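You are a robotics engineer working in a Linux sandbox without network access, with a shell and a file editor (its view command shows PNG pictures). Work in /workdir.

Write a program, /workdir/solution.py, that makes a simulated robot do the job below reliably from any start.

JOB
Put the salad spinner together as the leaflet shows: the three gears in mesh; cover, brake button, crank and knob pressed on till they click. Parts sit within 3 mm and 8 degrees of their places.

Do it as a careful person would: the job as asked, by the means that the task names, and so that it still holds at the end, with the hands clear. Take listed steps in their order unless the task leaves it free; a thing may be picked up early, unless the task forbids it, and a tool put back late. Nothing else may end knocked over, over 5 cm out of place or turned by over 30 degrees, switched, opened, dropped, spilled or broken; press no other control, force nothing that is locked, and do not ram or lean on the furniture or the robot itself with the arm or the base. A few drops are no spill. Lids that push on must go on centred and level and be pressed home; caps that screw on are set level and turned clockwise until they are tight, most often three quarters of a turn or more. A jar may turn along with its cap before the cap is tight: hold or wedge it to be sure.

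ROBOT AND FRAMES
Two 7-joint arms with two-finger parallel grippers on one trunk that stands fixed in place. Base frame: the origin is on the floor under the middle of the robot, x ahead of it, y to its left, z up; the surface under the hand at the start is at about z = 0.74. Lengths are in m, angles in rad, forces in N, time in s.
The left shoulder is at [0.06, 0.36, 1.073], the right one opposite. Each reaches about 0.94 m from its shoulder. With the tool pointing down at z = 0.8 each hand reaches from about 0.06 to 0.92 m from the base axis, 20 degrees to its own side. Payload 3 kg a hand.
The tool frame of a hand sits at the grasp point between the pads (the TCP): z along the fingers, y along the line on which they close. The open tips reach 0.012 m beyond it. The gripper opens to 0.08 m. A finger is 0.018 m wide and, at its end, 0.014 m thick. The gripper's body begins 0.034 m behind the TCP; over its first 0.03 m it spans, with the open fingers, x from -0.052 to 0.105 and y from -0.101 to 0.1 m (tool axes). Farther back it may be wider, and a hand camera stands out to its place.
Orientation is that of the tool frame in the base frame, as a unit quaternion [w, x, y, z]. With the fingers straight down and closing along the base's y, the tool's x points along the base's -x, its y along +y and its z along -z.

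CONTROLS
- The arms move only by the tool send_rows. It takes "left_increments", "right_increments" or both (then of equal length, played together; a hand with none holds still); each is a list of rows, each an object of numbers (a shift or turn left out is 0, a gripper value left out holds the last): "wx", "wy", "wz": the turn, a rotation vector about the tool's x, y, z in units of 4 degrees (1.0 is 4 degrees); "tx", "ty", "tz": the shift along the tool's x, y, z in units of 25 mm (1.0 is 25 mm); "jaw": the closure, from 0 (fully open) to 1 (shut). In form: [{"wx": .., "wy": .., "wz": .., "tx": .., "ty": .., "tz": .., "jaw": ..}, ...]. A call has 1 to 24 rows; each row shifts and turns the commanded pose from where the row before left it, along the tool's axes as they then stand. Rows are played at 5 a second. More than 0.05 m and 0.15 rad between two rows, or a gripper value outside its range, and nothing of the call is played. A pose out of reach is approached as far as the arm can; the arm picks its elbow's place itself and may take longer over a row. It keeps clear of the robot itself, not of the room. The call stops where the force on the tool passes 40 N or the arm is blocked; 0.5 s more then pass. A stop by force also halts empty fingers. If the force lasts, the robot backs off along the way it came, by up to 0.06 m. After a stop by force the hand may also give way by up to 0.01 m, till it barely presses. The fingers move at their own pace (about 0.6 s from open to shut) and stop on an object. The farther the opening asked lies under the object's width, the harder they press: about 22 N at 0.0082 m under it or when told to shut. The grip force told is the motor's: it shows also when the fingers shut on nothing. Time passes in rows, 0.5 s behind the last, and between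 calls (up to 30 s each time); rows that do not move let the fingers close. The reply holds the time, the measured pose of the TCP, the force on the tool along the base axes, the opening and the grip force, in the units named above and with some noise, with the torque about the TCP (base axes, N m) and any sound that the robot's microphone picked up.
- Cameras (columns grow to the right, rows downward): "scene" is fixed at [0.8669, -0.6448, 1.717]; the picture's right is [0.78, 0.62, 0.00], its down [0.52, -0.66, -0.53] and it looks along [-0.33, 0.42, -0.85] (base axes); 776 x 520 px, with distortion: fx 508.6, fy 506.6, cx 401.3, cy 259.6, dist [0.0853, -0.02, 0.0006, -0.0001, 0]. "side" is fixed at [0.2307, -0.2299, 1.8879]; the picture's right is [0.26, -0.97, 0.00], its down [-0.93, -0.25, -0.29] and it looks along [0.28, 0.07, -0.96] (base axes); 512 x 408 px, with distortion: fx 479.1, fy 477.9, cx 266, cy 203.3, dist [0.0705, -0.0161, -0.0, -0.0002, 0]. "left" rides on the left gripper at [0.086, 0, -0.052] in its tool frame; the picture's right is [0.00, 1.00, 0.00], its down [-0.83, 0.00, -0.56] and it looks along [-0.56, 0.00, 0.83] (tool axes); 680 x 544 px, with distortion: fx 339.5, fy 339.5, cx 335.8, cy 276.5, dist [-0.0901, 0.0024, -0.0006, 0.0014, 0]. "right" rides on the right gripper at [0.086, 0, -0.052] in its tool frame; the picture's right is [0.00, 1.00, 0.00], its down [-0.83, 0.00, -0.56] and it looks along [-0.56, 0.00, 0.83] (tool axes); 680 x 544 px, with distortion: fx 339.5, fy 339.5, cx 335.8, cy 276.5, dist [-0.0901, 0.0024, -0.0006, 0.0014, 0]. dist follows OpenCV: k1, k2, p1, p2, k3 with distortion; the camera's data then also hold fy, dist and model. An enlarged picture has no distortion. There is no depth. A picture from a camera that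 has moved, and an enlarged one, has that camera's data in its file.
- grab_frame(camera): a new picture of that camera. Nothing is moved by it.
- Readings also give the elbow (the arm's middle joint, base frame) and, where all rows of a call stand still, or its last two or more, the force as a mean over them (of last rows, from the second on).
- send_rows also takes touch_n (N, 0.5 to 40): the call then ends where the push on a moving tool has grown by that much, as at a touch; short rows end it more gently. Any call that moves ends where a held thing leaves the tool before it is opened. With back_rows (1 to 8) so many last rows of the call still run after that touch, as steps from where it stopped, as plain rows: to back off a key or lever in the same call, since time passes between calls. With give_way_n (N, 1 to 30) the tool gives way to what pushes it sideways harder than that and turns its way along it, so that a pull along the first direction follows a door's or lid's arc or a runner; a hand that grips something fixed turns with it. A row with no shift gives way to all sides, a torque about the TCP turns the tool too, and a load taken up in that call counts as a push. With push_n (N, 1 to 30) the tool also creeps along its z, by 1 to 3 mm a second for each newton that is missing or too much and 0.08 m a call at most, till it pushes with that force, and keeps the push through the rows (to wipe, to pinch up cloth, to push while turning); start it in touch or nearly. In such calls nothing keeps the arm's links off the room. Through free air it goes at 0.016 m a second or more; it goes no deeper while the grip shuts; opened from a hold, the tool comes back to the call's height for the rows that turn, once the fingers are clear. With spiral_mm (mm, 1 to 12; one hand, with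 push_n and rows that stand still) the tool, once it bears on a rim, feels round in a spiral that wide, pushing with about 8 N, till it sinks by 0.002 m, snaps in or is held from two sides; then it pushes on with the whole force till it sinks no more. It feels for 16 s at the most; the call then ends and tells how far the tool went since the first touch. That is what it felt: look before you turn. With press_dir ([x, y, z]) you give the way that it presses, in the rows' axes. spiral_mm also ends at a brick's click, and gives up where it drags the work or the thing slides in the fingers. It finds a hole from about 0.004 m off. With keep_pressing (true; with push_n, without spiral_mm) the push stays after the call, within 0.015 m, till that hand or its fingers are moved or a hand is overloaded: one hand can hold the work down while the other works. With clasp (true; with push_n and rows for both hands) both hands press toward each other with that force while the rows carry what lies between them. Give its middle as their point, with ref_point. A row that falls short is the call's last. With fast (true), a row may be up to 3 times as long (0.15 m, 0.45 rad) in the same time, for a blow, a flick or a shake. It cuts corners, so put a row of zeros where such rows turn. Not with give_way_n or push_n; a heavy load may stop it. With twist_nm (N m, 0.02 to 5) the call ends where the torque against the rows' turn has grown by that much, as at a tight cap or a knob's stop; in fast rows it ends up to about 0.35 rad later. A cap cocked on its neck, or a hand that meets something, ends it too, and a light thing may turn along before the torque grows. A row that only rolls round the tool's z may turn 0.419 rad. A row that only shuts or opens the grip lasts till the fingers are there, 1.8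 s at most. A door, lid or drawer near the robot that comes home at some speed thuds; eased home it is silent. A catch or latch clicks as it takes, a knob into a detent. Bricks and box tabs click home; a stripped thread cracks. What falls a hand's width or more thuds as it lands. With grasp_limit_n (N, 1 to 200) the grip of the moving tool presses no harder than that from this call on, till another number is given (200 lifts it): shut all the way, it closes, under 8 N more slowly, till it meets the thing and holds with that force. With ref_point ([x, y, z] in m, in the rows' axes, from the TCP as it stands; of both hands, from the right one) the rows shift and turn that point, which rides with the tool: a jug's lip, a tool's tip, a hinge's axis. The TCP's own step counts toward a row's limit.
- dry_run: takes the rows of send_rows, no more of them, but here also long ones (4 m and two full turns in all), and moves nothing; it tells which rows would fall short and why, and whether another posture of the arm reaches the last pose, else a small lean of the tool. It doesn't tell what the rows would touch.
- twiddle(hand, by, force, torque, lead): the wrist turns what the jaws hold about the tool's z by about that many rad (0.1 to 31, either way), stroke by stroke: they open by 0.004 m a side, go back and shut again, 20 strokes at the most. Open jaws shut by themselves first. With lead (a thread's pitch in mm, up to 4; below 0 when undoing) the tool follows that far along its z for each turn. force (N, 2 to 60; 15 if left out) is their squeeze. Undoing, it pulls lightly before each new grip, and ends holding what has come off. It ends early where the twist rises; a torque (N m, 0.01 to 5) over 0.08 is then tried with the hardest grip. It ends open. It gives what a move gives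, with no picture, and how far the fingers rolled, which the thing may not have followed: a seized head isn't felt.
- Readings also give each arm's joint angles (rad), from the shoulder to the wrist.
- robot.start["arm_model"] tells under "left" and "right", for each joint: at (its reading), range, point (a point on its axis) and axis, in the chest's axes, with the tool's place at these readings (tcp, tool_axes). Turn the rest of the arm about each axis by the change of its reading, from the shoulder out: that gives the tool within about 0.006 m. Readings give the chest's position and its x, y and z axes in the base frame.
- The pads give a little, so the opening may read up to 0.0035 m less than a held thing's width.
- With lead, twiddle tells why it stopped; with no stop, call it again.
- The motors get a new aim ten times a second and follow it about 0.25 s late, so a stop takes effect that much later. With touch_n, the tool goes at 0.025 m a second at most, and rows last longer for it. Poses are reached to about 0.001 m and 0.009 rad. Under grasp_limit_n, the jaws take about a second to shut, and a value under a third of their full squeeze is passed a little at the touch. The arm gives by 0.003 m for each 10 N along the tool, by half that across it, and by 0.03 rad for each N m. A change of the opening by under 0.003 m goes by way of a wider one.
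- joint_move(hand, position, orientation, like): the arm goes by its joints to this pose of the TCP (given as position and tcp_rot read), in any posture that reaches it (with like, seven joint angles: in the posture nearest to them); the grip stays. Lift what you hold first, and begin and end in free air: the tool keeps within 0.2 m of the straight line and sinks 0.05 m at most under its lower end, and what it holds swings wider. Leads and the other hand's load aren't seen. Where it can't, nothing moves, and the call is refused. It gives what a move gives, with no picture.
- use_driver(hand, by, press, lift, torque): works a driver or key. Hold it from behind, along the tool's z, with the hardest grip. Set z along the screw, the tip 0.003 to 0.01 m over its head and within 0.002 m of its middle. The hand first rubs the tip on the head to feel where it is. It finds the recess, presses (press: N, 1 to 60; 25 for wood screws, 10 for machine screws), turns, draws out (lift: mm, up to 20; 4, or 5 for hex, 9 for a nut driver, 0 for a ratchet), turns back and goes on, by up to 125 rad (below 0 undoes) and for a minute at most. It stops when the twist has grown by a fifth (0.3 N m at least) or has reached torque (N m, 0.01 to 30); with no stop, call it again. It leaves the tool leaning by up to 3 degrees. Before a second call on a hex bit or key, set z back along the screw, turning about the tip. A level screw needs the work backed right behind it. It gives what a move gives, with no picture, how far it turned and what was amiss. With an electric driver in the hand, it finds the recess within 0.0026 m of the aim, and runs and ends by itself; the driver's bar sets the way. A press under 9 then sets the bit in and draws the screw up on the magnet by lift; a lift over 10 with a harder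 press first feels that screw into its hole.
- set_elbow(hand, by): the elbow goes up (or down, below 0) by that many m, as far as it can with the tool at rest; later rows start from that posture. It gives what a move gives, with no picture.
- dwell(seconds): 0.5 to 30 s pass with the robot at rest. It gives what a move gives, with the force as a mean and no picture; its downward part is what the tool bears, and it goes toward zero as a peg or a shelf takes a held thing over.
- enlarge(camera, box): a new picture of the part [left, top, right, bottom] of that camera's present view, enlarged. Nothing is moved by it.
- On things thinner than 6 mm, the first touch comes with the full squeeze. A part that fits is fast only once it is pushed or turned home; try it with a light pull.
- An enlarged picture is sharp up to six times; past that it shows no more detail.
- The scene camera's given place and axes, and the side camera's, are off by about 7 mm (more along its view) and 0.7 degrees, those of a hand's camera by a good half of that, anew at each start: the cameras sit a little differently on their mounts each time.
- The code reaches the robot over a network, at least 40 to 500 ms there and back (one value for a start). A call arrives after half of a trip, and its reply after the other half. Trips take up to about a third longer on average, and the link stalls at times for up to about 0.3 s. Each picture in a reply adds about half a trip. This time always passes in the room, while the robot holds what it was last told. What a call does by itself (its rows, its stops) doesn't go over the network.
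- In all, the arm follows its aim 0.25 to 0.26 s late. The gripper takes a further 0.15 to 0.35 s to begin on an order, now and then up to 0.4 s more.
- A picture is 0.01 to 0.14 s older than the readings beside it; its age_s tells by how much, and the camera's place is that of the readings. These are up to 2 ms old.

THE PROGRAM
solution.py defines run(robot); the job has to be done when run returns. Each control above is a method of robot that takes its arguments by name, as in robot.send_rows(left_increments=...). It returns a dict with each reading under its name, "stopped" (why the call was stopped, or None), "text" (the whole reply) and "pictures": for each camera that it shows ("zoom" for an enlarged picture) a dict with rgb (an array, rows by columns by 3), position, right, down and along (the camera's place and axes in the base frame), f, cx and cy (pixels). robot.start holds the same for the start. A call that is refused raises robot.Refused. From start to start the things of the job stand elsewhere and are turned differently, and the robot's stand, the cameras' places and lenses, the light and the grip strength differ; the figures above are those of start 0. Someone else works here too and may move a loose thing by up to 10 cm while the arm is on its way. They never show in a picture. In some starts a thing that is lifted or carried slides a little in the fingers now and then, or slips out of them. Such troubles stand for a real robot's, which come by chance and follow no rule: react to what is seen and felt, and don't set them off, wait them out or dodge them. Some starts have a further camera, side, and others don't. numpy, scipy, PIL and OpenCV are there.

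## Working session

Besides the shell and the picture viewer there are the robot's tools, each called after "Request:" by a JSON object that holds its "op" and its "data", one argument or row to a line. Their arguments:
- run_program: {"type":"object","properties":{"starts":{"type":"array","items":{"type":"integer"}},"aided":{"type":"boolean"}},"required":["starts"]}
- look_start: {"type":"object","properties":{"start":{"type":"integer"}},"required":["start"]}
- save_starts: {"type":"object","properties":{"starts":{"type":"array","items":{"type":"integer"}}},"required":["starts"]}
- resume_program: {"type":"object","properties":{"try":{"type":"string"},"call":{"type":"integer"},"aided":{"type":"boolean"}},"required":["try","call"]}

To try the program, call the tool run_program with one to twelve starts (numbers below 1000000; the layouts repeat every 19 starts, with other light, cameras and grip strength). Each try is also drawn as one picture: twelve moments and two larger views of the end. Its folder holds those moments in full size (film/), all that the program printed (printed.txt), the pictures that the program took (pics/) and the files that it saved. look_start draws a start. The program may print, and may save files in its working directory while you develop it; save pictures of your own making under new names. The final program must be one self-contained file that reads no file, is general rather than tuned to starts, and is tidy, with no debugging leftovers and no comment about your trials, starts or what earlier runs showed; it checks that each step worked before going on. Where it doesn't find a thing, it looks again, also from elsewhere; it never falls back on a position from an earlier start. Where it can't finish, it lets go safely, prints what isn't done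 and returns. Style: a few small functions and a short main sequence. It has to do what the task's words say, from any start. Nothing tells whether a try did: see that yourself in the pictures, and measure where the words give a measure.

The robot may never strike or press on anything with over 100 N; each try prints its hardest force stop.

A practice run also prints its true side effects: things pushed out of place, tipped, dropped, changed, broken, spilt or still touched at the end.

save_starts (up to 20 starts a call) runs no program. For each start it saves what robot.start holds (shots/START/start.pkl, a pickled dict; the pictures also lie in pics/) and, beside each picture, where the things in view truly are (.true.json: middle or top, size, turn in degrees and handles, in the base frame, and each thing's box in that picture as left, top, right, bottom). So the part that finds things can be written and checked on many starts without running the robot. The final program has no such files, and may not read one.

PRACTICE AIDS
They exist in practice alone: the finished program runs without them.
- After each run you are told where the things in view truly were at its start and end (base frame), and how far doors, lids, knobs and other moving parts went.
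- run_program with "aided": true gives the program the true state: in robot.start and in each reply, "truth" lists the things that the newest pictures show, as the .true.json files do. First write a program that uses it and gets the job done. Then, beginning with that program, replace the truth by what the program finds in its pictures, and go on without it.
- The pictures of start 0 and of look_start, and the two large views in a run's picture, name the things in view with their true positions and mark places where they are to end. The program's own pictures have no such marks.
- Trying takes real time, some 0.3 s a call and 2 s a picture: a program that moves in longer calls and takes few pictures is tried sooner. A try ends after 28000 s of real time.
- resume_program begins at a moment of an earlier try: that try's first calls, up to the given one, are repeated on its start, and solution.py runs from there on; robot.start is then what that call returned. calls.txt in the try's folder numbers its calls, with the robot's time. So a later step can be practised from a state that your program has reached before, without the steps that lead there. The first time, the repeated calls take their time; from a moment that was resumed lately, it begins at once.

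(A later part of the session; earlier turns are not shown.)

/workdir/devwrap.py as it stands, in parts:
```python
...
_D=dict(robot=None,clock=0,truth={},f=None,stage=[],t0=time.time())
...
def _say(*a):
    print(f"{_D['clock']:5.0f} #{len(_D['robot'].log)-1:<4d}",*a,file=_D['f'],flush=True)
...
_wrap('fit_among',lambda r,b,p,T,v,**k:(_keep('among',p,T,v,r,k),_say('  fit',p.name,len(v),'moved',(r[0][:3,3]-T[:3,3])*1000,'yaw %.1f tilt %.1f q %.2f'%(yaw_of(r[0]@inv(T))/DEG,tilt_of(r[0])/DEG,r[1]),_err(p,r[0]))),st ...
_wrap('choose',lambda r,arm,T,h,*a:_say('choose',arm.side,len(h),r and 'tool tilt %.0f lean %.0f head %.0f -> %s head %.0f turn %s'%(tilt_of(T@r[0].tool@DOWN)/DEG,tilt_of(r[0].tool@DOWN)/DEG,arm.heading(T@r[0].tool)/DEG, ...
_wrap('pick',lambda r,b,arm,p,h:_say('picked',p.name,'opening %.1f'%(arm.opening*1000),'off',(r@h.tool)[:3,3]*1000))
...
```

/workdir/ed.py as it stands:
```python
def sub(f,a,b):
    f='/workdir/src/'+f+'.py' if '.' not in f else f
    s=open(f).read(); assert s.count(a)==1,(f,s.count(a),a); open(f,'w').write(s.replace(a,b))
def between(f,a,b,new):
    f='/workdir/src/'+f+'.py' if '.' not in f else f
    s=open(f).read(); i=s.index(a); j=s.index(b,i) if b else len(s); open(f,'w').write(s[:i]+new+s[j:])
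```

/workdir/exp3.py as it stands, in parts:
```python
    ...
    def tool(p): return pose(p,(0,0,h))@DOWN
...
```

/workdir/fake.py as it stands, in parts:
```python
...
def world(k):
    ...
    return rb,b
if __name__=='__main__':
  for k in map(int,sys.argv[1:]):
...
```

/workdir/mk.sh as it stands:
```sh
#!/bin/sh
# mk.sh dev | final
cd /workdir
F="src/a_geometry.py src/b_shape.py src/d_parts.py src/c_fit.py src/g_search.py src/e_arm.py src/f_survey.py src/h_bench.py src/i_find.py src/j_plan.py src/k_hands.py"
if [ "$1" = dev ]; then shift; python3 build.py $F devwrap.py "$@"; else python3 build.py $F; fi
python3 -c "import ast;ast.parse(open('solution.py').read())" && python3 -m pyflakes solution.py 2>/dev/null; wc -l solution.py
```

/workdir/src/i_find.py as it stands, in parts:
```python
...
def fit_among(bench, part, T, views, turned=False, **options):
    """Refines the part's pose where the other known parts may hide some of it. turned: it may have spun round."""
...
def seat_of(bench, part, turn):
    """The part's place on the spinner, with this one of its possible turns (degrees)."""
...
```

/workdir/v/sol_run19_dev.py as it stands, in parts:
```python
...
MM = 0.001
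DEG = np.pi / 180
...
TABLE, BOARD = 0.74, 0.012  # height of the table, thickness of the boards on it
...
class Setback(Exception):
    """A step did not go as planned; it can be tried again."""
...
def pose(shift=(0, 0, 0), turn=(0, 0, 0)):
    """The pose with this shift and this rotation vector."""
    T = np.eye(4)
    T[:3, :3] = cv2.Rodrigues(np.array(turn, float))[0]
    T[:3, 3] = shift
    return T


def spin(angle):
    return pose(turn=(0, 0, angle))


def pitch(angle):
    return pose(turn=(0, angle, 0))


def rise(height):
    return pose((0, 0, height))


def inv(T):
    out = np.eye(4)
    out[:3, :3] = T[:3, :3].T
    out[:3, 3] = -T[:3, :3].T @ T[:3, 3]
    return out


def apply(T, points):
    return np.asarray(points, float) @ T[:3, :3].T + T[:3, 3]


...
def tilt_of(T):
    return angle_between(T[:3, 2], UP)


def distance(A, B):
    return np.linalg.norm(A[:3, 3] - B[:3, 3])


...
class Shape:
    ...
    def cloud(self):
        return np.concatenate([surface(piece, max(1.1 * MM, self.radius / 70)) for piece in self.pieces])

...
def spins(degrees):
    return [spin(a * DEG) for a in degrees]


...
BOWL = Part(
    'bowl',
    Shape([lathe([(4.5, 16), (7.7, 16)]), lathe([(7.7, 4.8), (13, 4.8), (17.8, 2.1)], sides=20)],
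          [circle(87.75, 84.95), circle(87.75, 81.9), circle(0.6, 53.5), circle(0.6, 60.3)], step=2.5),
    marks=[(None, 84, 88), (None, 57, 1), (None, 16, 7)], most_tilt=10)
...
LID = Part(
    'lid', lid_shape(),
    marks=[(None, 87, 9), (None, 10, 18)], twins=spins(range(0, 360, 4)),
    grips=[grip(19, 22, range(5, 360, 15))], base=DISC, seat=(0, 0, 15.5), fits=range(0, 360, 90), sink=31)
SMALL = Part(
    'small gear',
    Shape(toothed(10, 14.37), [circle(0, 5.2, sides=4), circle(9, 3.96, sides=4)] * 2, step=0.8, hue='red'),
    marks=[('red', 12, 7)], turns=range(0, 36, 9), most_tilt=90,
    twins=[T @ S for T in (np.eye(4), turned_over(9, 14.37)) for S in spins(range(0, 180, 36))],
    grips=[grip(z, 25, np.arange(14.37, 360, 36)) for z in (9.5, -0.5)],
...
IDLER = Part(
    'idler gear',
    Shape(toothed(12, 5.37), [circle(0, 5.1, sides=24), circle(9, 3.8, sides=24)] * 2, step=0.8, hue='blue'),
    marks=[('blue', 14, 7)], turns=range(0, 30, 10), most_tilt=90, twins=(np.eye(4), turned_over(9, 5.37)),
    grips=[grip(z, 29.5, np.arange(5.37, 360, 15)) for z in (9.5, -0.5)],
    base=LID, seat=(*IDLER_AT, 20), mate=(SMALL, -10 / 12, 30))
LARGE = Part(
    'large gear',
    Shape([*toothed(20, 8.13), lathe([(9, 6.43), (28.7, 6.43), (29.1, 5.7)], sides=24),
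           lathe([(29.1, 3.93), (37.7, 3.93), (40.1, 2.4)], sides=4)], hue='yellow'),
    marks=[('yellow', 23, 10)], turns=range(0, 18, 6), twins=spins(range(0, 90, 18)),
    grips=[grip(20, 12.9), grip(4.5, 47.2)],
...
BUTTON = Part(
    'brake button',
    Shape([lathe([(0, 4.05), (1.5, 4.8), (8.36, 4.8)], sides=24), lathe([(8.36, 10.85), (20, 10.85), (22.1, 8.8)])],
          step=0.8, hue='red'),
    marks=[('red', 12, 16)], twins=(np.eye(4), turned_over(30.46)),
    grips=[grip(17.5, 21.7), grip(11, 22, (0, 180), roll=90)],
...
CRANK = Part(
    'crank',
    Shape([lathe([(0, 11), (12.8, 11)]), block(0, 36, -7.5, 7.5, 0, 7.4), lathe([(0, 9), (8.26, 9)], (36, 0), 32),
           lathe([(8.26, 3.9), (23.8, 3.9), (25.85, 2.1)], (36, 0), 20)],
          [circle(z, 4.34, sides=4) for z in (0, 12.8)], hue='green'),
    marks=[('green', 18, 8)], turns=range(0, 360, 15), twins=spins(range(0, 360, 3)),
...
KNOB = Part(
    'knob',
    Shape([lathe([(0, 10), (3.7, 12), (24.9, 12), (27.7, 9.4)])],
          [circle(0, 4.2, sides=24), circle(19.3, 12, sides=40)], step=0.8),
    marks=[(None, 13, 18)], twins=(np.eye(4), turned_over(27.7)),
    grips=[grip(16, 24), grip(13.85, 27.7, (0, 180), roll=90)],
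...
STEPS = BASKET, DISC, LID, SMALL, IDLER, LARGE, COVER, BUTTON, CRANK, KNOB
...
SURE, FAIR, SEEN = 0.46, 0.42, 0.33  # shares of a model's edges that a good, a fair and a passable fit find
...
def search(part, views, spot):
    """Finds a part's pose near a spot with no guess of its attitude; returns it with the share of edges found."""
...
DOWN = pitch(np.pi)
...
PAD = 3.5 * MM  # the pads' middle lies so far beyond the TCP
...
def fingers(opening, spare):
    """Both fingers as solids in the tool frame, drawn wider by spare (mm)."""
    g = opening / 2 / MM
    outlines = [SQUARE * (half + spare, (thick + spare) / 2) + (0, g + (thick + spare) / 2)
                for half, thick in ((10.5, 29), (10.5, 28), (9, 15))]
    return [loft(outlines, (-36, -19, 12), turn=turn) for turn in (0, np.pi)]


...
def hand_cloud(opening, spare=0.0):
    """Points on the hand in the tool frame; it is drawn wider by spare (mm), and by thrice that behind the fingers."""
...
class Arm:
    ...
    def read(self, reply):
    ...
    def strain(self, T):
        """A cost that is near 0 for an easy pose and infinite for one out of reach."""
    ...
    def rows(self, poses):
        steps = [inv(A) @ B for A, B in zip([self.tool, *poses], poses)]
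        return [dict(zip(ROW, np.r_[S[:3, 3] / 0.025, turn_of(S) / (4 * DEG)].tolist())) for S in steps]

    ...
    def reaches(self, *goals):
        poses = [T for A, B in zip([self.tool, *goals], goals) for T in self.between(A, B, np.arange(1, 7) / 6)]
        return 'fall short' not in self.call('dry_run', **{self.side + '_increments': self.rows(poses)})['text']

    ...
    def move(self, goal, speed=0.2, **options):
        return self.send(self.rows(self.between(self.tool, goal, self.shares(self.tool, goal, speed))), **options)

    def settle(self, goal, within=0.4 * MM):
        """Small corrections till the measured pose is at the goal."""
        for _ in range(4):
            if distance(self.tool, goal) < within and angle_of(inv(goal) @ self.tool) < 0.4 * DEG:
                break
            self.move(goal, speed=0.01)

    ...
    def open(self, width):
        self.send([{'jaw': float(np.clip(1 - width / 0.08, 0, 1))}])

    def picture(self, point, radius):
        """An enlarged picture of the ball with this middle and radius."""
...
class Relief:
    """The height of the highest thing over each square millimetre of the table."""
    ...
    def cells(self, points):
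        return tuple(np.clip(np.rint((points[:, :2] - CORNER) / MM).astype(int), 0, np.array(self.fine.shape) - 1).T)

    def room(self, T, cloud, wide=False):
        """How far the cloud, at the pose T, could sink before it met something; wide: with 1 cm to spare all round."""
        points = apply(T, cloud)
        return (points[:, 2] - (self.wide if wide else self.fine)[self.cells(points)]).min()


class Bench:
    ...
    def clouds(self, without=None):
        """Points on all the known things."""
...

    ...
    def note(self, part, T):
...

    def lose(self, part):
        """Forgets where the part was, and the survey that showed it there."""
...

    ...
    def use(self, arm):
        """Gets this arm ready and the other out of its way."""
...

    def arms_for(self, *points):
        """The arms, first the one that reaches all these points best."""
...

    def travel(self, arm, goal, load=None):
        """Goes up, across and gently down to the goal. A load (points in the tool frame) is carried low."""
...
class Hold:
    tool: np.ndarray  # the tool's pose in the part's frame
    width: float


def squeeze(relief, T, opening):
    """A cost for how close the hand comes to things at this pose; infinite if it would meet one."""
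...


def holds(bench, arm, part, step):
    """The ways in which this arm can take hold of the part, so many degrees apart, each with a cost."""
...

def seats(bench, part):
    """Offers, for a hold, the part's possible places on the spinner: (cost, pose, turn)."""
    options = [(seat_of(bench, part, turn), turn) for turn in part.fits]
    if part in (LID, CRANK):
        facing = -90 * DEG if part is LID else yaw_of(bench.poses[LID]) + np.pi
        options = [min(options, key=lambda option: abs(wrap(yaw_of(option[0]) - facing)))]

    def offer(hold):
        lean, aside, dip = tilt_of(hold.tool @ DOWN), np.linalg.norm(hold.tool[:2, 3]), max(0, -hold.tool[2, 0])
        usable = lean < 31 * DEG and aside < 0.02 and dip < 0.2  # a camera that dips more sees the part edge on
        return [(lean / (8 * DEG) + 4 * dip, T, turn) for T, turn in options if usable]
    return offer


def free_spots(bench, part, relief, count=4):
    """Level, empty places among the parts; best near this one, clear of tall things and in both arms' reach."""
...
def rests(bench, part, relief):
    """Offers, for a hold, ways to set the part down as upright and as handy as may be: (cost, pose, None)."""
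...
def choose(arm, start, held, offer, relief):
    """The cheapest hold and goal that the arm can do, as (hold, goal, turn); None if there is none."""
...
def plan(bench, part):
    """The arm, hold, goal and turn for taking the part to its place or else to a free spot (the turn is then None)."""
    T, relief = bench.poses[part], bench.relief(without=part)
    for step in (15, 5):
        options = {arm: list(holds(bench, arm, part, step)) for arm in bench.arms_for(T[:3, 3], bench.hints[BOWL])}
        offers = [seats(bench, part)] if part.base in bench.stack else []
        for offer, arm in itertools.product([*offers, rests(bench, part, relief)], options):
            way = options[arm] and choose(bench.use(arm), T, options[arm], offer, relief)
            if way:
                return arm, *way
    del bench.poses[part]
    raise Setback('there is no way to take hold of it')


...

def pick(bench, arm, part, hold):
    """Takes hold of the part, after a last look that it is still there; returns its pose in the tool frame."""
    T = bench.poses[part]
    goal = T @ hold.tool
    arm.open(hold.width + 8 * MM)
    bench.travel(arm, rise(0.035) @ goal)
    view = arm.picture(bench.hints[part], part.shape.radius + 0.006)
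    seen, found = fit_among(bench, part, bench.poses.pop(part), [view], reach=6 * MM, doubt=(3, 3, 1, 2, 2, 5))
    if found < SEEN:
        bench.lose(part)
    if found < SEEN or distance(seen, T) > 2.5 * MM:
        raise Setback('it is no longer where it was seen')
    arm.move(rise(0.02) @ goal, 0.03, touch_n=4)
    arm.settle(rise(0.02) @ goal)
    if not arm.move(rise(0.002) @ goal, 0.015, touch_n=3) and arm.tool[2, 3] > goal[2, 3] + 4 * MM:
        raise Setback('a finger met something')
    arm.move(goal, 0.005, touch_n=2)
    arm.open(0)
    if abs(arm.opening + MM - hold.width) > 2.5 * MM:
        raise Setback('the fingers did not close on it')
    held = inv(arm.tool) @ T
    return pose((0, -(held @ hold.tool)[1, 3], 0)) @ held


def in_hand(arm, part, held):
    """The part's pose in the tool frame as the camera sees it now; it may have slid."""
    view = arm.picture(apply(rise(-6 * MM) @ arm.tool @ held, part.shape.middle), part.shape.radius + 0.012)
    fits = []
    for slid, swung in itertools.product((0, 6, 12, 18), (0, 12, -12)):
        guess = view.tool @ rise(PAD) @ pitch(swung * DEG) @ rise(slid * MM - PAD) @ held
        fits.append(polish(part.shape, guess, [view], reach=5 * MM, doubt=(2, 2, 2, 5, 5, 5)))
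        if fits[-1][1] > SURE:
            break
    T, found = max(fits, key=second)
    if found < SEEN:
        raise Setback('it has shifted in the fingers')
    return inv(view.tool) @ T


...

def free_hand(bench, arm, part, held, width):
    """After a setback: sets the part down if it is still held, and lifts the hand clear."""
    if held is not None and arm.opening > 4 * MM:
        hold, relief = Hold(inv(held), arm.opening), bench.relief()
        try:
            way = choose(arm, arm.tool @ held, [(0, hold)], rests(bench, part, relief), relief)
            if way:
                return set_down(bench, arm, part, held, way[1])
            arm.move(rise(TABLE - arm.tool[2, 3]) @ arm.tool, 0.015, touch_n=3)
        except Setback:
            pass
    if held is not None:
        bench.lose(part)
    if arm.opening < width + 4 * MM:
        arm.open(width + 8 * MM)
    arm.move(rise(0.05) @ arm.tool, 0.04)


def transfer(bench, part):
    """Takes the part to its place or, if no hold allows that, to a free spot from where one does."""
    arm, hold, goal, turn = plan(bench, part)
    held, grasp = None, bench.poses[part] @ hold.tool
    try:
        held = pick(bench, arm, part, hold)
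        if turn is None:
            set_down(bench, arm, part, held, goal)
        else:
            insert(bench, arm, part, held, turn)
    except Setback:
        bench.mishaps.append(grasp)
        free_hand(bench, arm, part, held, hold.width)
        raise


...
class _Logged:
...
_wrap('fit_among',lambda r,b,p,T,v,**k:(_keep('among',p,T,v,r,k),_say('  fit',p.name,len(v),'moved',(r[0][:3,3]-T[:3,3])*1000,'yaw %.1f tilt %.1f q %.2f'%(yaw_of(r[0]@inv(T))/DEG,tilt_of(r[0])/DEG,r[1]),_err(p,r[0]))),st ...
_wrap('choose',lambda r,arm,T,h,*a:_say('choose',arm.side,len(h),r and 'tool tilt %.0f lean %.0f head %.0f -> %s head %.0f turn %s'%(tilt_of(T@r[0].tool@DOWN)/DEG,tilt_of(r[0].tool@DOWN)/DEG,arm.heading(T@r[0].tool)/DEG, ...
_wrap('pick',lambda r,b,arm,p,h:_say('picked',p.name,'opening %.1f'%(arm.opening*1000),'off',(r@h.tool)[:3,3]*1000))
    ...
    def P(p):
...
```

View /workdir/pics/x.png

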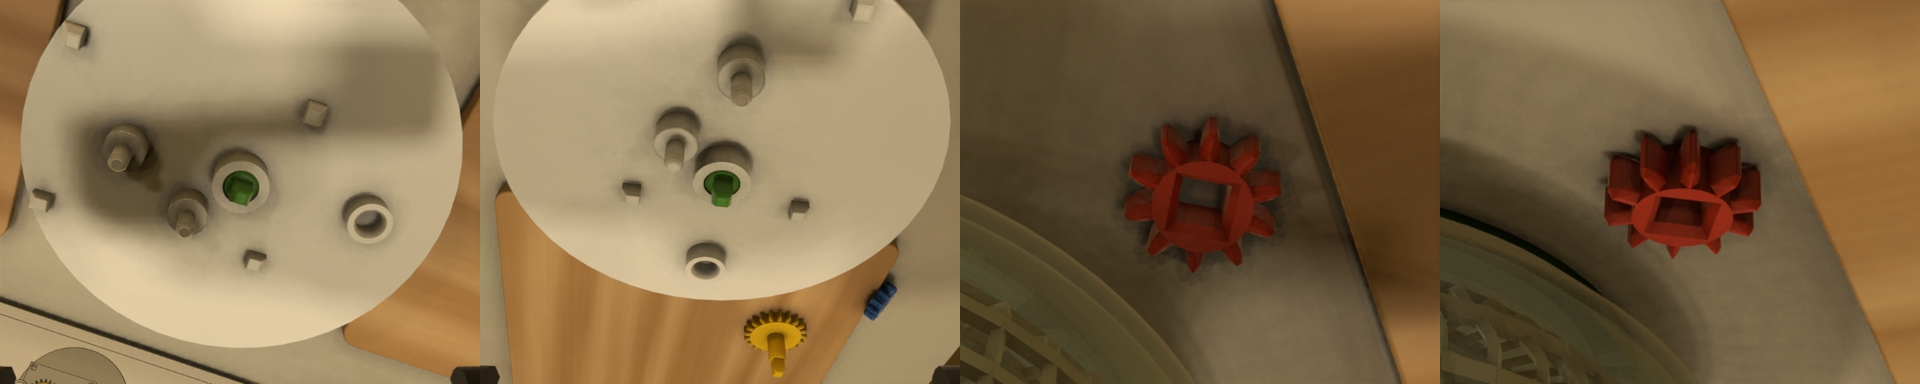

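```bash
cd /workdir && cp -r src v/src_run21 && python3 - <<'E'
from ed import *
sub('j_plan',"""    width: float

""","""    width: float
    rough: bool = False  # it only serves to get the part out of a tight place

""")
sub('j_plan','''def seats(bench, part):''','''def pinches(bench, arm, part):
    """The ways to shut the wide open fingers on the part however it lies, also under the bowl's rim, with costs."""
    relief = bench.relief()
    for turn, lean in itertools.product(spins(range(0, 360, 10)), range(-48, 49, 3)):
        T = pose(bench.hints[part]) @ turn @ pitch(lean * DEG) @ rise(PAD) @ DOWN
        lift = max(0, MM - relief.room(T, hand_cloud(0.08)))
        if lift < 0.011 and arm.strain(T) < np.inf:
            cost = arm.strain(T) + squeeze(relief, rise(lift) @ T, 0.08) + lift / (4 * MM)
            yield cost, Hold(inv(bench.poses[part]) @ rise(lift) @ T, 0.072, rough=True)


def seats(bench, part):''')
sub('j_plan',"""for T, turn in options if usable]""","""for T, turn in options if usable and not hold.rough]""")
sub('j_plan',"""    for step in (15, 5):
        options = {arm: list(holds(bench, arm, part, step)) for arm in bench.arms_for(T[:3, 3], bench.hints[BOWL])}
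""","""    for ways in (functools.partial(holds, step=15), functools.partial(holds, step=5), pinches):
        options = {arm: list(ways(bench, arm, part)) for arm in bench.arms_for(T[:3, 3], bench.hints[BOWL])}
""")
sub('k_hands',"""    if abs(arm.opening + MM - hold.width) > 2.5 * MM:
        raise Setback('the fingers did not close on it')
    held = inv(arm.tool) @ T
""","""    if arm.opening < 4 * MM or not hold.rough and abs(arm.opening + MM - hold.width) > 2.5 * MM:
        raise Setback('the fingers did not close on it')
    held = inv(arm.tool) @ T
    if hold.rough:
        arm.move(arm.tool @ rise(-0.045), 0.02, touch_n=5)
""")
E
cat > t51.py <<'E'
import sys; a=sys.argv[1:]; sys.argv=sys.argv[:1]
exec(open('fake.py').read().split("if __name__")[0])
rng=np.random.default_rng(int(a[0])); rows=[]
REST={SMALL:(0,180,90),IDLER:(0,180,90),LARGE:(0,48+90),BUTTON:(0,180,98),CRANK:(0,90,164),KNOB:(0,90,180)}
for it in range(int(a[1])):
    k=rng.integers(19); p=list(REST)[it%6]; rb,b=world(k)
    if b.leaflet is None: b.leaflet=pose((b.hints[BOWL][0]+.19,b.hints[BOWL][1],TABLE))
    for q in STEPS[:STEPS.index(p)]:
        T=seat_of(b,q,0)
        if q is LID: T=pose(T[:3,3],(0,0,rng.uniform(-120,-60)*DEG))
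        b.note(q,T); b.stack.append(q)
    tilt=rng.choice(REST[p]); side=rng.uniform(60,300); d=rng.uniform(0,.05)
    T=spin(rng.uniform(0,6.3))@pose(turn=(tilt*DEG,0,0) if p is not CRANK or tilt==90 else (0,tilt*DEG,0))@pose(-p.shape.middle)
    c=apply(T,p.shape.cloud); h=c[:,2]-c[:,2].min(); u=spin(side*DEG)[:3,0]; r=.06
    while (np.linalg.norm((c+r*u)[:,:2],axis=1)<.0603+np.minimum(h*.55,.012+h*.15)).any(): r+=.001
    r+=d; T=pose((*(b.hints[BOWL]+r*u)[:2],TABLE-c[:,2].min()))@T
    del b.poses[p]; rel=b.relief(without=None); b.note(p,T)
    t=time.time()
    try: arm,hd,g,turn=plan(b,p); res='pinch' if hd.rough else 'hold'; x='lean %.0f'%(tilt_of(T@hd.tool@DOWN)/DEG)
    except Setback: res='NONE'; x=''
    rows.append((p.name,tilt,side,r,res)); print(k,p.name,tilt,'side %.0f d %.0f'%(side,r*1000),res,x,'%.0fs'%(time.time()-t),flush=True)
E
(timeout 560 python3 t51.py 1 90 > /tmp/a1.txt &  timeout 560 python3 t51.py 2 90 > /tmp/a2.txt; wait); cat /tmp/a1.txt /tmp/a2.txt | grep -oE 'hold|pinch|NONE' | sort | uniq -c; cat /tmp/a1.txt /tmp/a2.txt | grep NONE | sort -k2 | cut -d' ' -f2- | head -70
```

```text
     63 NONE
     76 hold
     41 pinch
brake button 0 side 286 d 93 NONE  8s
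brake button 0 side 94 d 98 NONE  7s
brake button 180 side 107 d 129 NONE  8s
brake button 180 side 107 d 84 NONE  7s
brake button 180 side 112 d 84 NONE  9s
brake button 180 side 157 d 89 NONE  9s
brake button 180 side 174 d 85 NONE  8s
brake button 180 side 190 d 90 NONE  7s
brake button 180 side 230 d 96 NONE  8s
brake button 180 side 236 d 82 NONE  8s
brake button 180 side 241 d 86 NONE  7s
brake button 180 side 292 d 114 NONE  7s
brake button 180 side 80 d 90 NONE  8s
brake button 98 side 107 d 83 NONE  6s
brake button 98 side 110 d 108 NONE  6s
brake button 98 side 200 d 83 NONE  6s
brake button 98 side 228 d 97 NONE  5s
brake button 98 side 258 d 121 NONE  4s
brake button 98 side 280 d 117 NONE  5s
brake button 98 side 280 d 118 NONE  5s
brake button 98 side 91 d 124 NONE  6s
brake button 98 side 92 d 84 NONE  6s
crank 0 side 237 d 97 NONE  6s
crank 0 side 66 d 84 NONE  6s
crank 90 side 244 d 106 NONE  5s
crank 90 side 250 d 123 NONE  4s
crank 90 side 274 d 132 NONE  4s
idler gear 0 side 123 d 122 NONE  11s
idler gear 0 side 209 d 86 NONE  10s
idler gear 0 side 235 d 85 NONE  9s
idler gear 0 side 259 d 99 NONE  9s
idler gear 0 side 290 d 89 NONE  11s
idler gear 0 side 83 d 117 NONE  11s
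idler gear 180 side 105 d 114 NONE  8s
idler gear 180 side 109 d 94 NONE  10s
idler gear 180 side 62 d 87 NONE  11s
knob 0 side 256 d 93 NONE  7s
knob 0 side 259 d 93 NONE  7s
knob 0 side 264 d 96 NONE  7s
knob 0 side 71 d 90 NONE  5s
knob 180 side 126 d 94 NONE  8s
knob 180 side 227 d 91 NONE  8s
knob 180 side 241 d 89 NONE  8s
knob 180 side 244 d 106 NONE  7s
knob 90 side 118 d 111 NONE  6s
knob 90 side 226 d 109 NONE  6s
knob 90 side 245 d 120 NONE  6s
knob 90 side 252 d 116 NONE  6s
knob 90 side 280 d 127 NONE  5s
small gear 0 side 205 d 84 NONE  5s
small gear 0 side 247 d 120 NONE  5s
small gear 0 side 253 d 91 NONE  3s
small gear 0 side 255 d 83 NONE  5s
small gear 0 side 82 d 108 NONE  5s
small gear 0 side 96 d 124 NONE  4s
small gear 180 side 234 d 95 NONE  4s
small gear 180 side 235 d 108 NONE  4s
small gear 180 side 253 d 95 NONE  4s
small gear 180 side 267 d 89 NONE  5s
small gear 180 side 95 d 125 NONE  5s
small gear 90 side 136 d 85 NONE  3s
small gear 90 side 155 d 80 NONE  4s
small gear 90 side 87 d 90 NONE  4s
```

```bash
cd /workdir && python3 - <<'E'
s=open('t51.py').read()
s=s.replace("except Setback: res='NONE'; x=''","""except Setback:
        res='NONE'; b.note(p,T); x=str([(len(list(holds(b,arm,p,5))),sum(c<np.inf for c,_ in pinches(b,arm,p))) for arm in b.arms])+' spots %d'%len(list(free_spots(b,p,rel)))+' near %.0f'%(1000*min(np.linalg.norm((b.hints[q]-b.hints[p])[:2]) for q in b.poses if q is not p and q not in b.stack) if p is not KNOB else 0)""")
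open('t51.py','w').write(s)
E
(timeout 280 python3 t51.py 1 40 > /tmp/a1.txt &  timeout 280 python3 t51.py 2 40 > /tmp/a2.txt; wait); cat /tmp/a1.txt /tmp/a2.txt | grep NONE | sort -k2
```

```text
10 brake button 0 side 286 d 93 NONE [(0, 0), (0, 0)] spots 4 near 345 12s
5 brake button 180 side 107 d 129 NONE [(0, 0), (0, 0)] spots 4 near 295 12s
12 brake button 180 side 112 d 84 NONE [(0, 0), (0, 0)] spots 4 near 284 12s
2 brake button 180 side 157 d 89 NONE [(0, 0), (0, 0)] spots 4 near 182 12s
2 brake button 180 side 174 d 85 NONE [(0, 0), (0, 0)] spots 4 near 159 13s
11 brake button 180 side 241 d 86 NONE [(0, 0), (0, 0)] spots 4 near 188 10s
8 brake button 98 side 110 d 108 NONE [(0, 0), (0, 0)] spots 4 near 336 8s
2 brake button 98 side 228 d 97 NONE [(0, 0), (0, 0)] spots 4 near 131 7s
13 brake button 98 side 280 d 118 NONE [(0, 0), (0, 0)] spots 4 near 263 7s
1 crank 90 side 244 d 106 NONE [(0, 0), (0, 0)] spots 4 near 198 7s
6 crank 90 side 274 d 132 NONE [(0, 0), (0, 0)] spots 4 near 84 6s
14 idler gear 0 side 123 d 122 NONE [(0, 0), (0, 0)] spots 4 near 235 15s
10 idler gear 180 side 109 d 94 NONE [(0, 0), (0, 0)] spots 4 near 205 13s
18 idler gear 180 side 62 d 87 NONE [(0, 0), (0, 0)] spots 4 near 272 14s
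8 knob 0 side 256 d 93 NONE [(0, 0), (0, 0)] spots 4 near 0 11s
0 knob 0 side 259 d 93 NONE [(0, 0), (0, 0)] spots 4 near 0 11s
1 knob 180 side 126 d 94 NONE [(0, 0), (0, 0)] spots 4 near 0 12s
17 knob 180 side 227 d 91 NONE [(0, 0), (0, 0)] spots 4 near 0 12s
13 knob 180 side 244 d 106 NONE [(0, 0), (0, 0)] spots 4 near 0 10s
18 small gear 0 side 205 d 84 NONE [(0, 0), (0, 0)] spots 4 near 102 6s
15 small gear 0 side 255 d 83 NONE [(0, 0), (0, 0)] spots 4 near 139 6s
4 small gear 180 side 234 d 95 NONE [(0, 0), (0, 0)] spots 4 near 136 6s
8 small gear 180 side 95 d 125 NONE [(0, 0), (0, 0)] spots 4 near 216 6s
9 small gear 90 side 136 d 85 NONE [(0, 0), (0, 0)] spots 4 near 162 4s
0 small gear 90 side 155 d 80 NONE [(0, 0), (0, 0)] spots 4 near 90 5s
4 small gear 90 side 87 d 90 NONE [(0, 0), (0, 0)] spots 4 near 174 5s
```

```bash
cd /workdir && cat > t52.py <<'E'
import sys; a=sys.argv[1:]; sys.argv=sys.argv[:1]
exec(open('fake.py').read().split("if __name__")[0])
rb,b=world(14); p=IDLER
for q in STEPS[:STEPS.index(p)]: b.note(q,seat_of(b,q,0)); b.stack.append(q)
print(b.hints[BOWL],[np.round(x,3).tolist() for x in b.boards])
for side,d in ((123,.122),(180,.122),(95,.125),(180,.09)):
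  u=spin(side*DEG)[:3,0]; T=pose((*(b.hints[BOWL]+d*u)[:2],TABLE)); b.note(p,T); rel=b.relief(); print('side',side,d)
  for lean in range(-48,49,8):
    X=pose(b.hints[p])@spin((side-180)*DEG)@pitch(lean*DEG)@rise(PAD)@DOWN
    c=hand_cloud(.08); P=apply(X,c); r=P[:,2]-rel.fine[rel.cells(P)]; i=r.argmin()
    print(lean,'%.0f'%(r[i]*1000),np.round(c[i]*1000),np.round(rel.fine[rel.cells(P)][i]-TABLE,3),'rad %.0f'%(1000*np.linalg.norm((P[i]-b.hints[BOWL])[:2])),['%.1f'%arm.strain(X) for arm in b.arms])
E
python3 t52.py
```

```text
[ 0.53 -0.14  0.78] [[[0.403, 0.299], [0.403, -0.037], [0.665, -0.037], [0.665, 0.299]], [[0.403, -0.253], [0.403, -0.589], [0.665, -0.589], [0.665, -0.253]]]
side 123 0.122
-48 -48 [102.   3. -50.] 0.012 rad 230 ['inf', '2.7']
-40 -32 [102.   8. -50.] 0.012 rad 235 ['inf', '2.7']
-32 -19 [ 9. 40. 12.] 0.012 rad 131 ['inf', '2.7']
-24 -19 [ 9. 40. 12.] 0.012 rad 133 ['1.5', '2.7']
-16 -25 [-52. -19. -45.] 0.091 rad 87 ['0.0', '2.7']
-8 -32 [-46. -19. -45.] 0.091 rad 86 ['0.0', '2.7']
0 -38 [-52. -19. -45.] 0.091 rad 73 ['0.0', '2.7']
8 -46 [-52. -19. -45.] 0.091 rad 67 ['0.0', '2.7']
16 -54 [-52. -19. -45.] 0.091 rad 62 ['0.0', '2.7']
24 -63 [-52. -19. -45.] 0.091 rad 58 ['0.0', '2.7']
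32 -73 [-52. -19. -45.] 0.091 rad 56 ['0.0', '2.7']
40 -86 [-52.  19. -52.] 0.099 rad 50 ['0.1', '2.7']
48 -96 [-52.  19. -52.] 0.099 rad 50 ['0.7', '2.6']
side 180 0.122
-48 -36 [102. -16. -50.] 0.0 rad 231 ['1.4', 'inf']
-40 -20 [102. -16. -50.] 0.0 rad 235 ['0.8', 'inf']
-32 -7 [ 9. 40. 12.] 0.0 rad 131 ['0.7', 'inf']
-24 -7 [ 9. 40. 12.] 0.0 rad 133 ['0.7', 'inf']
-16 -25 [-52. -19. -45.] 0.091 rad 87 ['0.7', '2.2']
-8 -32 [-46. -19. -45.] 0.091 rad 86 ['0.7', '0.5']
0 -38 [-52. -19. -45.] 0.091 rad 73 ['0.7', '0.2']
8 -46 [-52. -19. -45.] 0.091 rad 67 ['0.7', '0.2']
16 -54 [-52. -19. -45.] 0.091 rad 62 ['0.7', '0.2']
24 -63 [-52. -19. -45.] 0.091 rad 58 ['0.7', '0.2']
32 -73 [-52. -19. -45.] 0.091 rad 56 ['0.7', '0.2']
40 -83 [-52. -19. -45.] 0.091 rad 54 ['0.7', '0.2']
48 -93 [-52. -19. -45.] 0.091 rad 55 ['1.0', '0.2']
side 95 0.125
-48 -48 [102. -16. -50.] 0.012 rad 234 ['inf', 'inf']
-40 -32 [102. -16. -50.] 0.012 rad 238 ['1.8', 'inf']
-32 -19 [ 9. 40. 12.] 0.012 rad 134 ['0.4', 'inf']
-24 -19 [ 9. 40. 12.] 0.012 rad 136 ['0.0', 'inf']
-16 -18 [ 9. 40. 12.] 0.012 rad 137 ['0.0', 'inf']
-8 -32 [-47. -15. -45.] 0.091 rad 87 ['0.0', 'inf']
0 -38 [-52. -19. -45.] 0.091 rad 75 ['0.0', 'inf']
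8 -46 [-52. -19. -45.] 0.091 rad 69 ['0.0', 'inf']
16 -62 [-52.   0. -45.] 0.099 rad 62 ['0.0', 'inf']
24 -72 [-52.  -5. -45.] 0.099 rad 58 ['0.0', 'inf']
32 -81 [-52.  -5. -45.] 0.099 rad 55 ['0.0', 'inf']
40 -91 [-52.  -5. -45.] 0.099 rad 54 ['0.0', 'inf']
48 -101 [-52.  -5. -45.] 0.099 rad 54 ['0.4', 'inf']
side 180 0.09
-48 -36 [102. -16. -50.] 0.0 rad 199 ['1.6', 'inf']
-40 -20 [102. -16. -50.] 0.0 rad 203 ['0.8', 'inf']
-32 -26 [-36. -15. -45.] 0.091 rad 86 ['0.6', 'inf']
-24 -43 [-20.  -7. -35.] 0.091 rad 88 ['0.6', 'inf']
-16 -45 [-16. -16. -35.] 0.091 rad 87 ['0.6', '1.6']
-8 -47 [-12. -24. -35.] 0.091 rad 87 ['0.6', '0.3']
0 -48 [-19. -50. -35.] 0.091 rad 87 ['0.6', '0.2']
8 -70 [-10.  40. -15.] 0.091 rad 87 ['0.6', '0.2']
16 -78 [-10.  40.  -8.] 0.091 rad 87 ['0.6', '0.2']
24 -82 [-10.  40.  -6.] 0.091 rad 87 ['0.6', '0.2']
32 -84 [-10.  40.  -6.] 0.091 rad 87 ['0.7', '0.2']
40 -92 [-52.   0. -59.] 0.11 rad 10 ['0.9', '0.2']
48 -103 [-52.   0. -59.] 0.11 rad 9 ['1.5', '0.2']
```

```bash
cd /workdir && python3 - <<'E'
s=open('t51.py').read()
s=s.replace("    del b.poses[p]; rel=b.relief(without=None); b.note(p,T)\n","""    del b.poses[p]; rel=b.relief(without=None)
    fl=Relief(b.boards,[apply(P,q.shape.cloud) for q,P in b.poses.items() if q not in b.stack]); H=fl.fine[fl.cells(apply(T,p.shape.cloud))]
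    if H.max()-H.min()>.001: continue
    T=rise(H.max()-TABLE)@T; b.note(p,T)
""")
open('t51.py','w').write(s)
E
(timeout 560 python3 t51.py 1 130 > /tmp/a1.txt &  timeout 560 python3 t51.py 2 130 > /tmp/a2.txt; wait); cat /tmp/a1.txt /tmp/a2.txt | python3 -c "
import sys,re,collections
C=collections.defaultdict(collections.Counter)
for l in sys.stdin:
    m=re.search(r'\d+ (\D+) \d+ side (\d+) d (\d+) (\w+)',l); C['gear' if 'gear' in m[1] else 'late',int(m[3])//10*10][m[4]]+=1
for k in sorted(C): print(k,dict(C[k]))"
```

```text
('gear', 70) {'NONE': 1}
('gear', 80) {'NONE': 12}
('gear', 90) {'hold': 4, 'NONE': 7, 'pinch': 6}
('gear', 100) {'hold': 14, 'pinch': 3, 'NONE': 1}
('gear', 110) {'hold': 9, 'pinch': 4}
('gear', 120) {'hold': 18, 'pinch': 1}
('gear', 130) {'hold': 7}
('gear', 140) {'hold': 2}
('late', 80) {'NONE': 14, 'hold': 1}
('late', 90) {'NONE': 14, 'hold': 6, 'pinch': 5}
('late', 100) {'pinch': 9, 'hold': 6, 'NONE': 3}
('late', 110) {'hold': 5, 'pinch': 1}
('late', 120) {'hold': 8}
('late', 130) {'hold': 6, 'pinch': 2}
('late', 140) {'hold': 4}
('late', 150) {'hold': 1}
```

```bash
cd /workdir && python3 - <<'E'
s=open('t52.py').read()
s=s.replace("((123,.122),(180,.122),(95,.125),(180,.09))","((180,.082),(150,.088))").replace("range(-48,49,8)","range(24,55,3)").replace("spin((side-180)*DEG)@pitch(lean*DEG)@rise(PAD)","rise(.009)@spin(side*DEG)@pitch(lean*DEG)@rise(PAD)")
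open('t53.py','w').write(s)
E
python3 t53.py; cat exp4.py | head -30
```

```text
[ 0.53 -0.14  0.78] [[[0.403, 0.299], [0.403, -0.037], [0.665, -0.037], [0.665, 0.299]], [[0.403, -0.253], [0.403, -0.589], [0.665, -0.589], [0.665, -0.253]]]
side 180 0.082
24 -85 [ 1. 42. 12.] 0.091 rad 88 ['0.3', 'inf']
27 -84 [ 1. 42. 12.] 0.091 rad 88 ['0.3', 'inf']
30 -84 [ 1. 42. 12.] 0.091 rad 87 ['0.3', 'inf']
33 -85 [ 0. 40. 12.] 0.091 rad 87 ['0.3', 'inf']
36 -84 [ 0. 40. 12.] 0.091 rad 87 ['0.3', 'inf']
39 -84 [ 0. 40. 12.] 0.091 rad 86 ['0.4', 'inf']
42 -85 [-1. 40. 12.] 0.091 rad 87 ['0.5', 'inf']
45 -84 [-1. 40. 12.] 0.091 rad 87 ['0.8', 'inf']
48 -85 [-2. 42. 12.] 0.091 rad 88 ['1.2', 'inf']
51 -85 [ -3. -40.  12.] 0.091 rad 87 ['1.7', 'inf']
54 -85 [-4. 42. 12.] 0.091 rad 88 ['2.3', 'inf']
side 150 0.088
24 -82 [ 8. 40. 12.] 0.091 rad 87 ['1.6', '0.2']
27 -82 [ 8. 40. 12.] 0.091 rad 87 ['2.2', '0.2']
30 -81 [ 8. 40. 12.] 0.091 rad 87 ['3.1', '0.3']
33 -80 [ 8. 40. 12.] 0.091 rad 87 ['4.3', '0.3']
36 -80 [ 8. 40. 12.] 0.091 rad 87 ['inf', '0.4']
39 -79 [ 7. 42. 12.] 0.091 rad 88 ['inf', '0.5']
42 -79 [ 7. 42. 12.] 0.091 rad 87 ['inf', '0.6']
45 -78 [ 7. 42. 12.] 0.091 rad 87 ['inf', '0.7']
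48 -79 [  6. -40.  12.] 0.091 rad 87 ['inf', '0.8']
51 -78 [  6. -40.  12.] 0.091 rad 87 ['inf', '0.9']
54 -78 [  6. -40.  12.] 0.091 rad 87 ['inf', '1.0']
# ---- experiment: hand shape and posture reset
def run(robot):
    _D['f']=open('trace.txt','w'); _D['robot']=r=_Logged(robot); _D['stage'].append('main')
    try:
        b=Bench(r); _D['bench']=b; L,R=b.arms
        def q(a): return np.round(r.dwell(seconds=0.5)[a.side+'_joint angles'],2).tolist()
        P=np.array([0.45,-0.17,1.0])
        b.travel(R,pose(P)@DOWN)
        G=L.viewpoint(P+(0,0,.07),-90*DEG,5*DEG,.3)
        print(L.reaches(G),G[:3,3]); L.move(G); L.settle(G)
        for h in (0,45,90,135,180,-45):
            if h==-45: R.move(pose(P,(0,0,60*DEG))@DOWN)
            T=pose(P,(0,0,h*DEG))@DOWN; R.move(T); R.settle(T)
            r.dwell(seconds=0.5); L.picture(P+(0,0,.07),.14)
        R.move(pose(P)@DOWN); L.move(pose((.45,.3,1.05))@DOWN)
        for a in (L,R):
            for k in range(2):
                for p in ((.35,.5,1.05),(.66,.28,.95)):
                    a.move(pose((p[0],p[1]*a.sign,p[2]))@DOWN); print(a.side,p,q(a))
            G=pose((.45,.72*a.sign,1.05))@DOWN
            a.move(G); print('park',q(a))
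            x,y,z,w=Rotation.from_matrix(G[:3,:3]).as_quat(); t=_D['clock']
            rep=r.joint_move(hand=a.side,position=G[:3,3].tolist(),orientation=[w,x,y,z],like=[-.75*a.sign,.2,0,1.8,0,1.1,-.75*a.sign]); a.read(rep)
            print(rep['text'][:300],q(a),_D['clock']-t)
            for k in range(3):
                for p in ((.66,.28,.9),(.45,.72,1.05),(.33,.1,.9),(.45,.72,1.05)):
                    a.move(pose((p[0],p[1]*a.sign,p[2]))@DOWN); print(a.side,p,q(a))
    except Exception: traceback.print_exc()
    finally: pickle.dump(r.log,open('log.pkl','wb'))
```

```bash
cd /workdir && python3 - <<'E'
from ed import *
between('j_plan','def pinches(','def seats(','''def pinches(bench, arm, part):
    """The ways to slide the wide open fingers round the part however it lies, also in under the bowl's rim."""
    relief, hand = bench.relief(), hand_cloud(0.08)
    low = Relief(bench.boards, [cloud[cloud[:, 2] < TABLE + 0.04] for cloud in bench.clouds()])
    for turn, lean in itertools.product(spins(range(0, 360, 10)), range(-48, 49, 3)):
        T = pose(bench.hints[part]) @ turn @ pitch(lean * DEG) @ rise(PAD) @ DOWN
        lift = max(0, MM - low.room(T, hand))
        T = rise(lift) @ T
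        if lift < 0.011 and arm.strain(T) < np.inf and relief.room(T, hand[hand[:, 2] < -0.015]) > 0:
            cost = arm.strain(T) + squeeze(relief, T @ rise(-0.03), 0.08) + lift / (4 * MM)
            yield cost, Hold(inv(bench.poses[part]) @ T, 0.072, rough=True)


''')
E
(timeout 560 python3 t51.py 1 130 > /tmp/a1.txt &  timeout 560 python3 t51.py 2 130 > /tmp/a2.txt; wait); cat > t54.py <<'E'
import sys,re,collections
C=collections.defaultdict(collections.Counter)
for l in sys.stdin:
    m=re.search(r'\d+ (\D+) \d+ side (\d+) d (\d+) (\w+)',l); C['gear' if 'gear' in m[1] else 'late',min(110,int(m[3])//10*10)][m[4]]+=1
for k in sorted(C): print(k,dict(C[k]))
E
cat /tmp/a1.txt /tmp/a2.txt | python3 t54.py; cat /tmp/a1.txt /tmp/a2.txt | grep NONE | sort -k2 | cut -c1-70
```

```text
('gear', 70) {'pinch': 1}
('gear', 80) {'pinch': 11, 'NONE': 1}
('gear', 90) {'hold': 4, 'NONE': 2, 'pinch': 11}
('gear', 100) {'hold': 14, 'pinch': 3, 'NONE': 1}
('gear', 110) {'hold': 36, 'pinch': 5}
('late', 80) {'pinch': 10, 'NONE': 4, 'hold': 1}
('late', 90) {'pinch': 16, 'hold': 6, 'NONE': 3}
('late', 100) {'pinch': 11, 'hold': 6, 'NONE': 1}
('late', 110) {'hold': 24, 'pinch': 3}
13 brake button 0 side 94 d 98 NONE [(0, 0), (0, 0)] spots 4 near 172 
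10 brake button 180 side 236 d 82 NONE [(0, 0), (0, 0)] spots 4 near 3
11 brake button 180 side 241 d 86 NONE [(0, 0), (0, 0)] spots 4 near 1
1 idler gear 0 side 290 d 89 NONE [(0, 0), (0, 0)] spots 4 near 217 13
8 knob 0 side 256 d 93 NONE [(0, 0), (0, 0)] spots 4 near 0 11s
9 knob 0 side 71 d 90 NONE [(0, 0), (0, 0)] spots 4 near 0 8s
18 knob 180 side 241 d 89 NONE [(0, 0), (0, 0)] spots 4 near 0 12s
12 knob 180 side 298 d 88 NONE [(0, 0), (0, 0)] spots 4 near 0 13s
11 knob 90 side 226 d 109 NONE [(0, 0), (0, 0)] spots 4 near 0 9s
6 small gear 180 side 232 d 94 NONE [(0, 0), (0, 0)] spots 4 near 55 7
4 small gear 180 side 234 d 95 NONE [(0, 0), (0, 0)] spots 4 near 136 
0 small gear 180 side 235 d 108 NONE [(0, 0), (0, 0)] spots 4 near 126
```

```bash
cd /workdir && python3 - <<'E'
from ed import *
between('k_hands','def pick(','def in_hand(','''def pick(bench, arm, part, hold):
    """Takes hold of the part, after a last look that it is still there; returns its pose in the tool frame."""
    T = bench.poses[part]
    goal = T @ hold.tool
    arm.open(hold.width + 8 * MM)
    bench.travel(arm, hold.backed(goal, 0.035))
    view = arm.picture(bench.hints[part], part.shape.radius + 0.006)
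    seen, found = fit_among(bench, part, bench.poses.pop(part), [view], reach=6 * MM, doubt=(3, 3, 1, 2, 2, 5))
    if found < SEEN:
        bench.lose(part)
    if found < SEEN or distance(seen, T) > 2.5 * MM:
        raise Setback('it is no longer where it was seen')
    arm.move(hold.backed(goal, 0.02), 0.03, touch_n=4)
    arm.settle(hold.backed(goal, 0.02))
    if not arm.move(hold.backed(goal, 0.002), 0.015, touch_n=3) and arm.tool[2, 3] > goal[2, 3] + 4 * MM:
        raise Setback('a finger met something')
    arm.move(goal, 0.005, touch_n=2)
    arm.open(0)
    if arm.opening < 4 * MM or not hold.rough and abs(arm.opening + MM - hold.width) > 2.5 * MM:
        raise Setback('the fingers did not close on it')
    held = inv(arm.tool) @ T
    if hold.rough:
        arm.move(hold.backed(arm.tool, 0.05), 0.02, touch_n=5)
    return pose((0, -(held @ hold.tool)[1, 3], 0)) @ held


''')
sub('j_plan',"""    rough: bool = False  # it only serves to get the part out of a tight place
""","""    rough: bool = False  # it only serves to get the part out of a tight place

    def backed(self, T, length):
        \"\"\"The tool's pose so far back from T on its way in: from above or, in a tight place, along the fingers.\"\"\"
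        return T @ rise(-length) if self.rough else rise(length) @ T
""")
sub('k_hands','def free_hand(bench, arm, part, held, width):','def free_hand(bench, arm, part, hold, held):')
sub('k_hands',"""        hold, relief = Hold(inv(held), arm.opening), bench.relief()
        try:
            way = choose(arm, arm.tool @ held, [(0, hold)], rests(bench, part, relief), relief)
""","""        now, relief = Hold(inv(held), arm.opening), bench.relief()
        try:
            way = choose(arm, arm.tool @ held, [(0, now)], rests(bench, part, relief), relief)
""")
sub('k_hands',"""    if arm.opening < width + 4 * MM:
        arm.open(width + 8 * MM)
    arm.move(rise(0.05) @ arm.tool, 0.04)
""","""    if arm.opening < hold.width + 4 * MM:
        arm.open(hold.width + 8 * MM)
    arm.move(hold.backed(arm.tool, 0.05), 0.04)
""")
sub('k_hands','free_hand(bench, arm, part, held, hold.width)','free_hand(bench, arm, part, hold, held)')
E
cat > exp8.py <<'E'
# ---- experiment: parts are tucked in against the bowl before their turn
_rng=[None]; _fit=fit; _tucked=set()
def _tuck(b,p):
    rng=_rng[0]; T=b.poses[p]; c0=apply(T,p.shape.middle)
    fl=Relief(b.boards,[apply(P,q.shape.cloud) for q,P in b.poses.items() if q not in b.stack and q is not p]); full=b.relief()
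    for it in range(14):
        X=spin(rng.uniform(0,6.3))@pose(-c0)@T; c=apply(X,p.shape.cloud); h=c[:,2]-c[:,2].min(); side=rng.uniform(70,290); u=spin(side*DEG)[:3,0]; r=.06
        while (np.linalg.norm((c+r*u)[:,:2],axis=1)<.0613+np.minimum(h*.55,.012+h*.15)).any(): r+=.001
        r+=rng.uniform(0,.015); P=pose((*(b.hints[BOWL]+r*u)[:2],TABLE-c[:,2].min()))@X
        if fl.wide[fl.cells(apply(P,p.shape.cloud))].max()>TABLE+.001: continue
        b.note(p,P)
        for arm in b.arms:
            for cost,hold in sorted(pinches(b,arm,p),key=first)[:8]:
                G=T@hold.tool
                if cost<np.inf and arm.strain(G)<3 and squeeze(full,G,.08)<np.inf:
                    b.use(arm)
                    if not arm.reaches(G,rise(.06)@G,rise(.06)@P@hold.tool,P@hold.tool): continue
                    b.note(p,T); _say('TUCK',p.name,arm.side,'side %.0f d %.0f'%(side,r*1000))
                    try:
                        held=pick(b,arm,p,hold); G=rise(.001)@P@hold.tool
                        b.travel(arm,hold.backed(G,.05),apply(held,p.shape.cloud)); arm.move(G,.015,touch_n=3)
                    finally:
                        arm.open(.08); arm.move(hold.backed(arm.tool,.05),.03); b.lose(p)
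                    return
        b.note(p,T)
def fit(b,p):
    if _rng[0] is None: _rng[0]=np.random.default_rng(int(abs(_D['robot'].start['pictures']['scene']['position'][0]*1e6)))
    if p in (SMALL,IDLER,LARGE,BUTTON,CRANK,KNOB) and p not in _tucked and p in b.poses and _rng[0].random()<.6:
        _tucked.add(p); _D['stage'].append('tuck')
        try: _tuck(b,p)
        except Setback as e: _say('tuck failed',e)
        _D['stage'].pop()
    return _fit(b,p)
E
sed -i "s/'%.0fs'%_D\['dt'\]))\$/'%.0fs'%_D['dt'],'ROUGH' if r and r[0].rough else ''))/" devwrap.py; grep -c ROUGH devwrap.py; ./mk.sh dev exp8.py; python3 fake.py 3
```

```text
1
1655 solution.py
3: bas:l0/0 dis:l0/0 lid:r0/0 sma:l0/0 idl:l0/0 lar:r0/0 cov:r0/0 bra:r0/0 cra:r0/0 kno:r0/0 153 s 21
```

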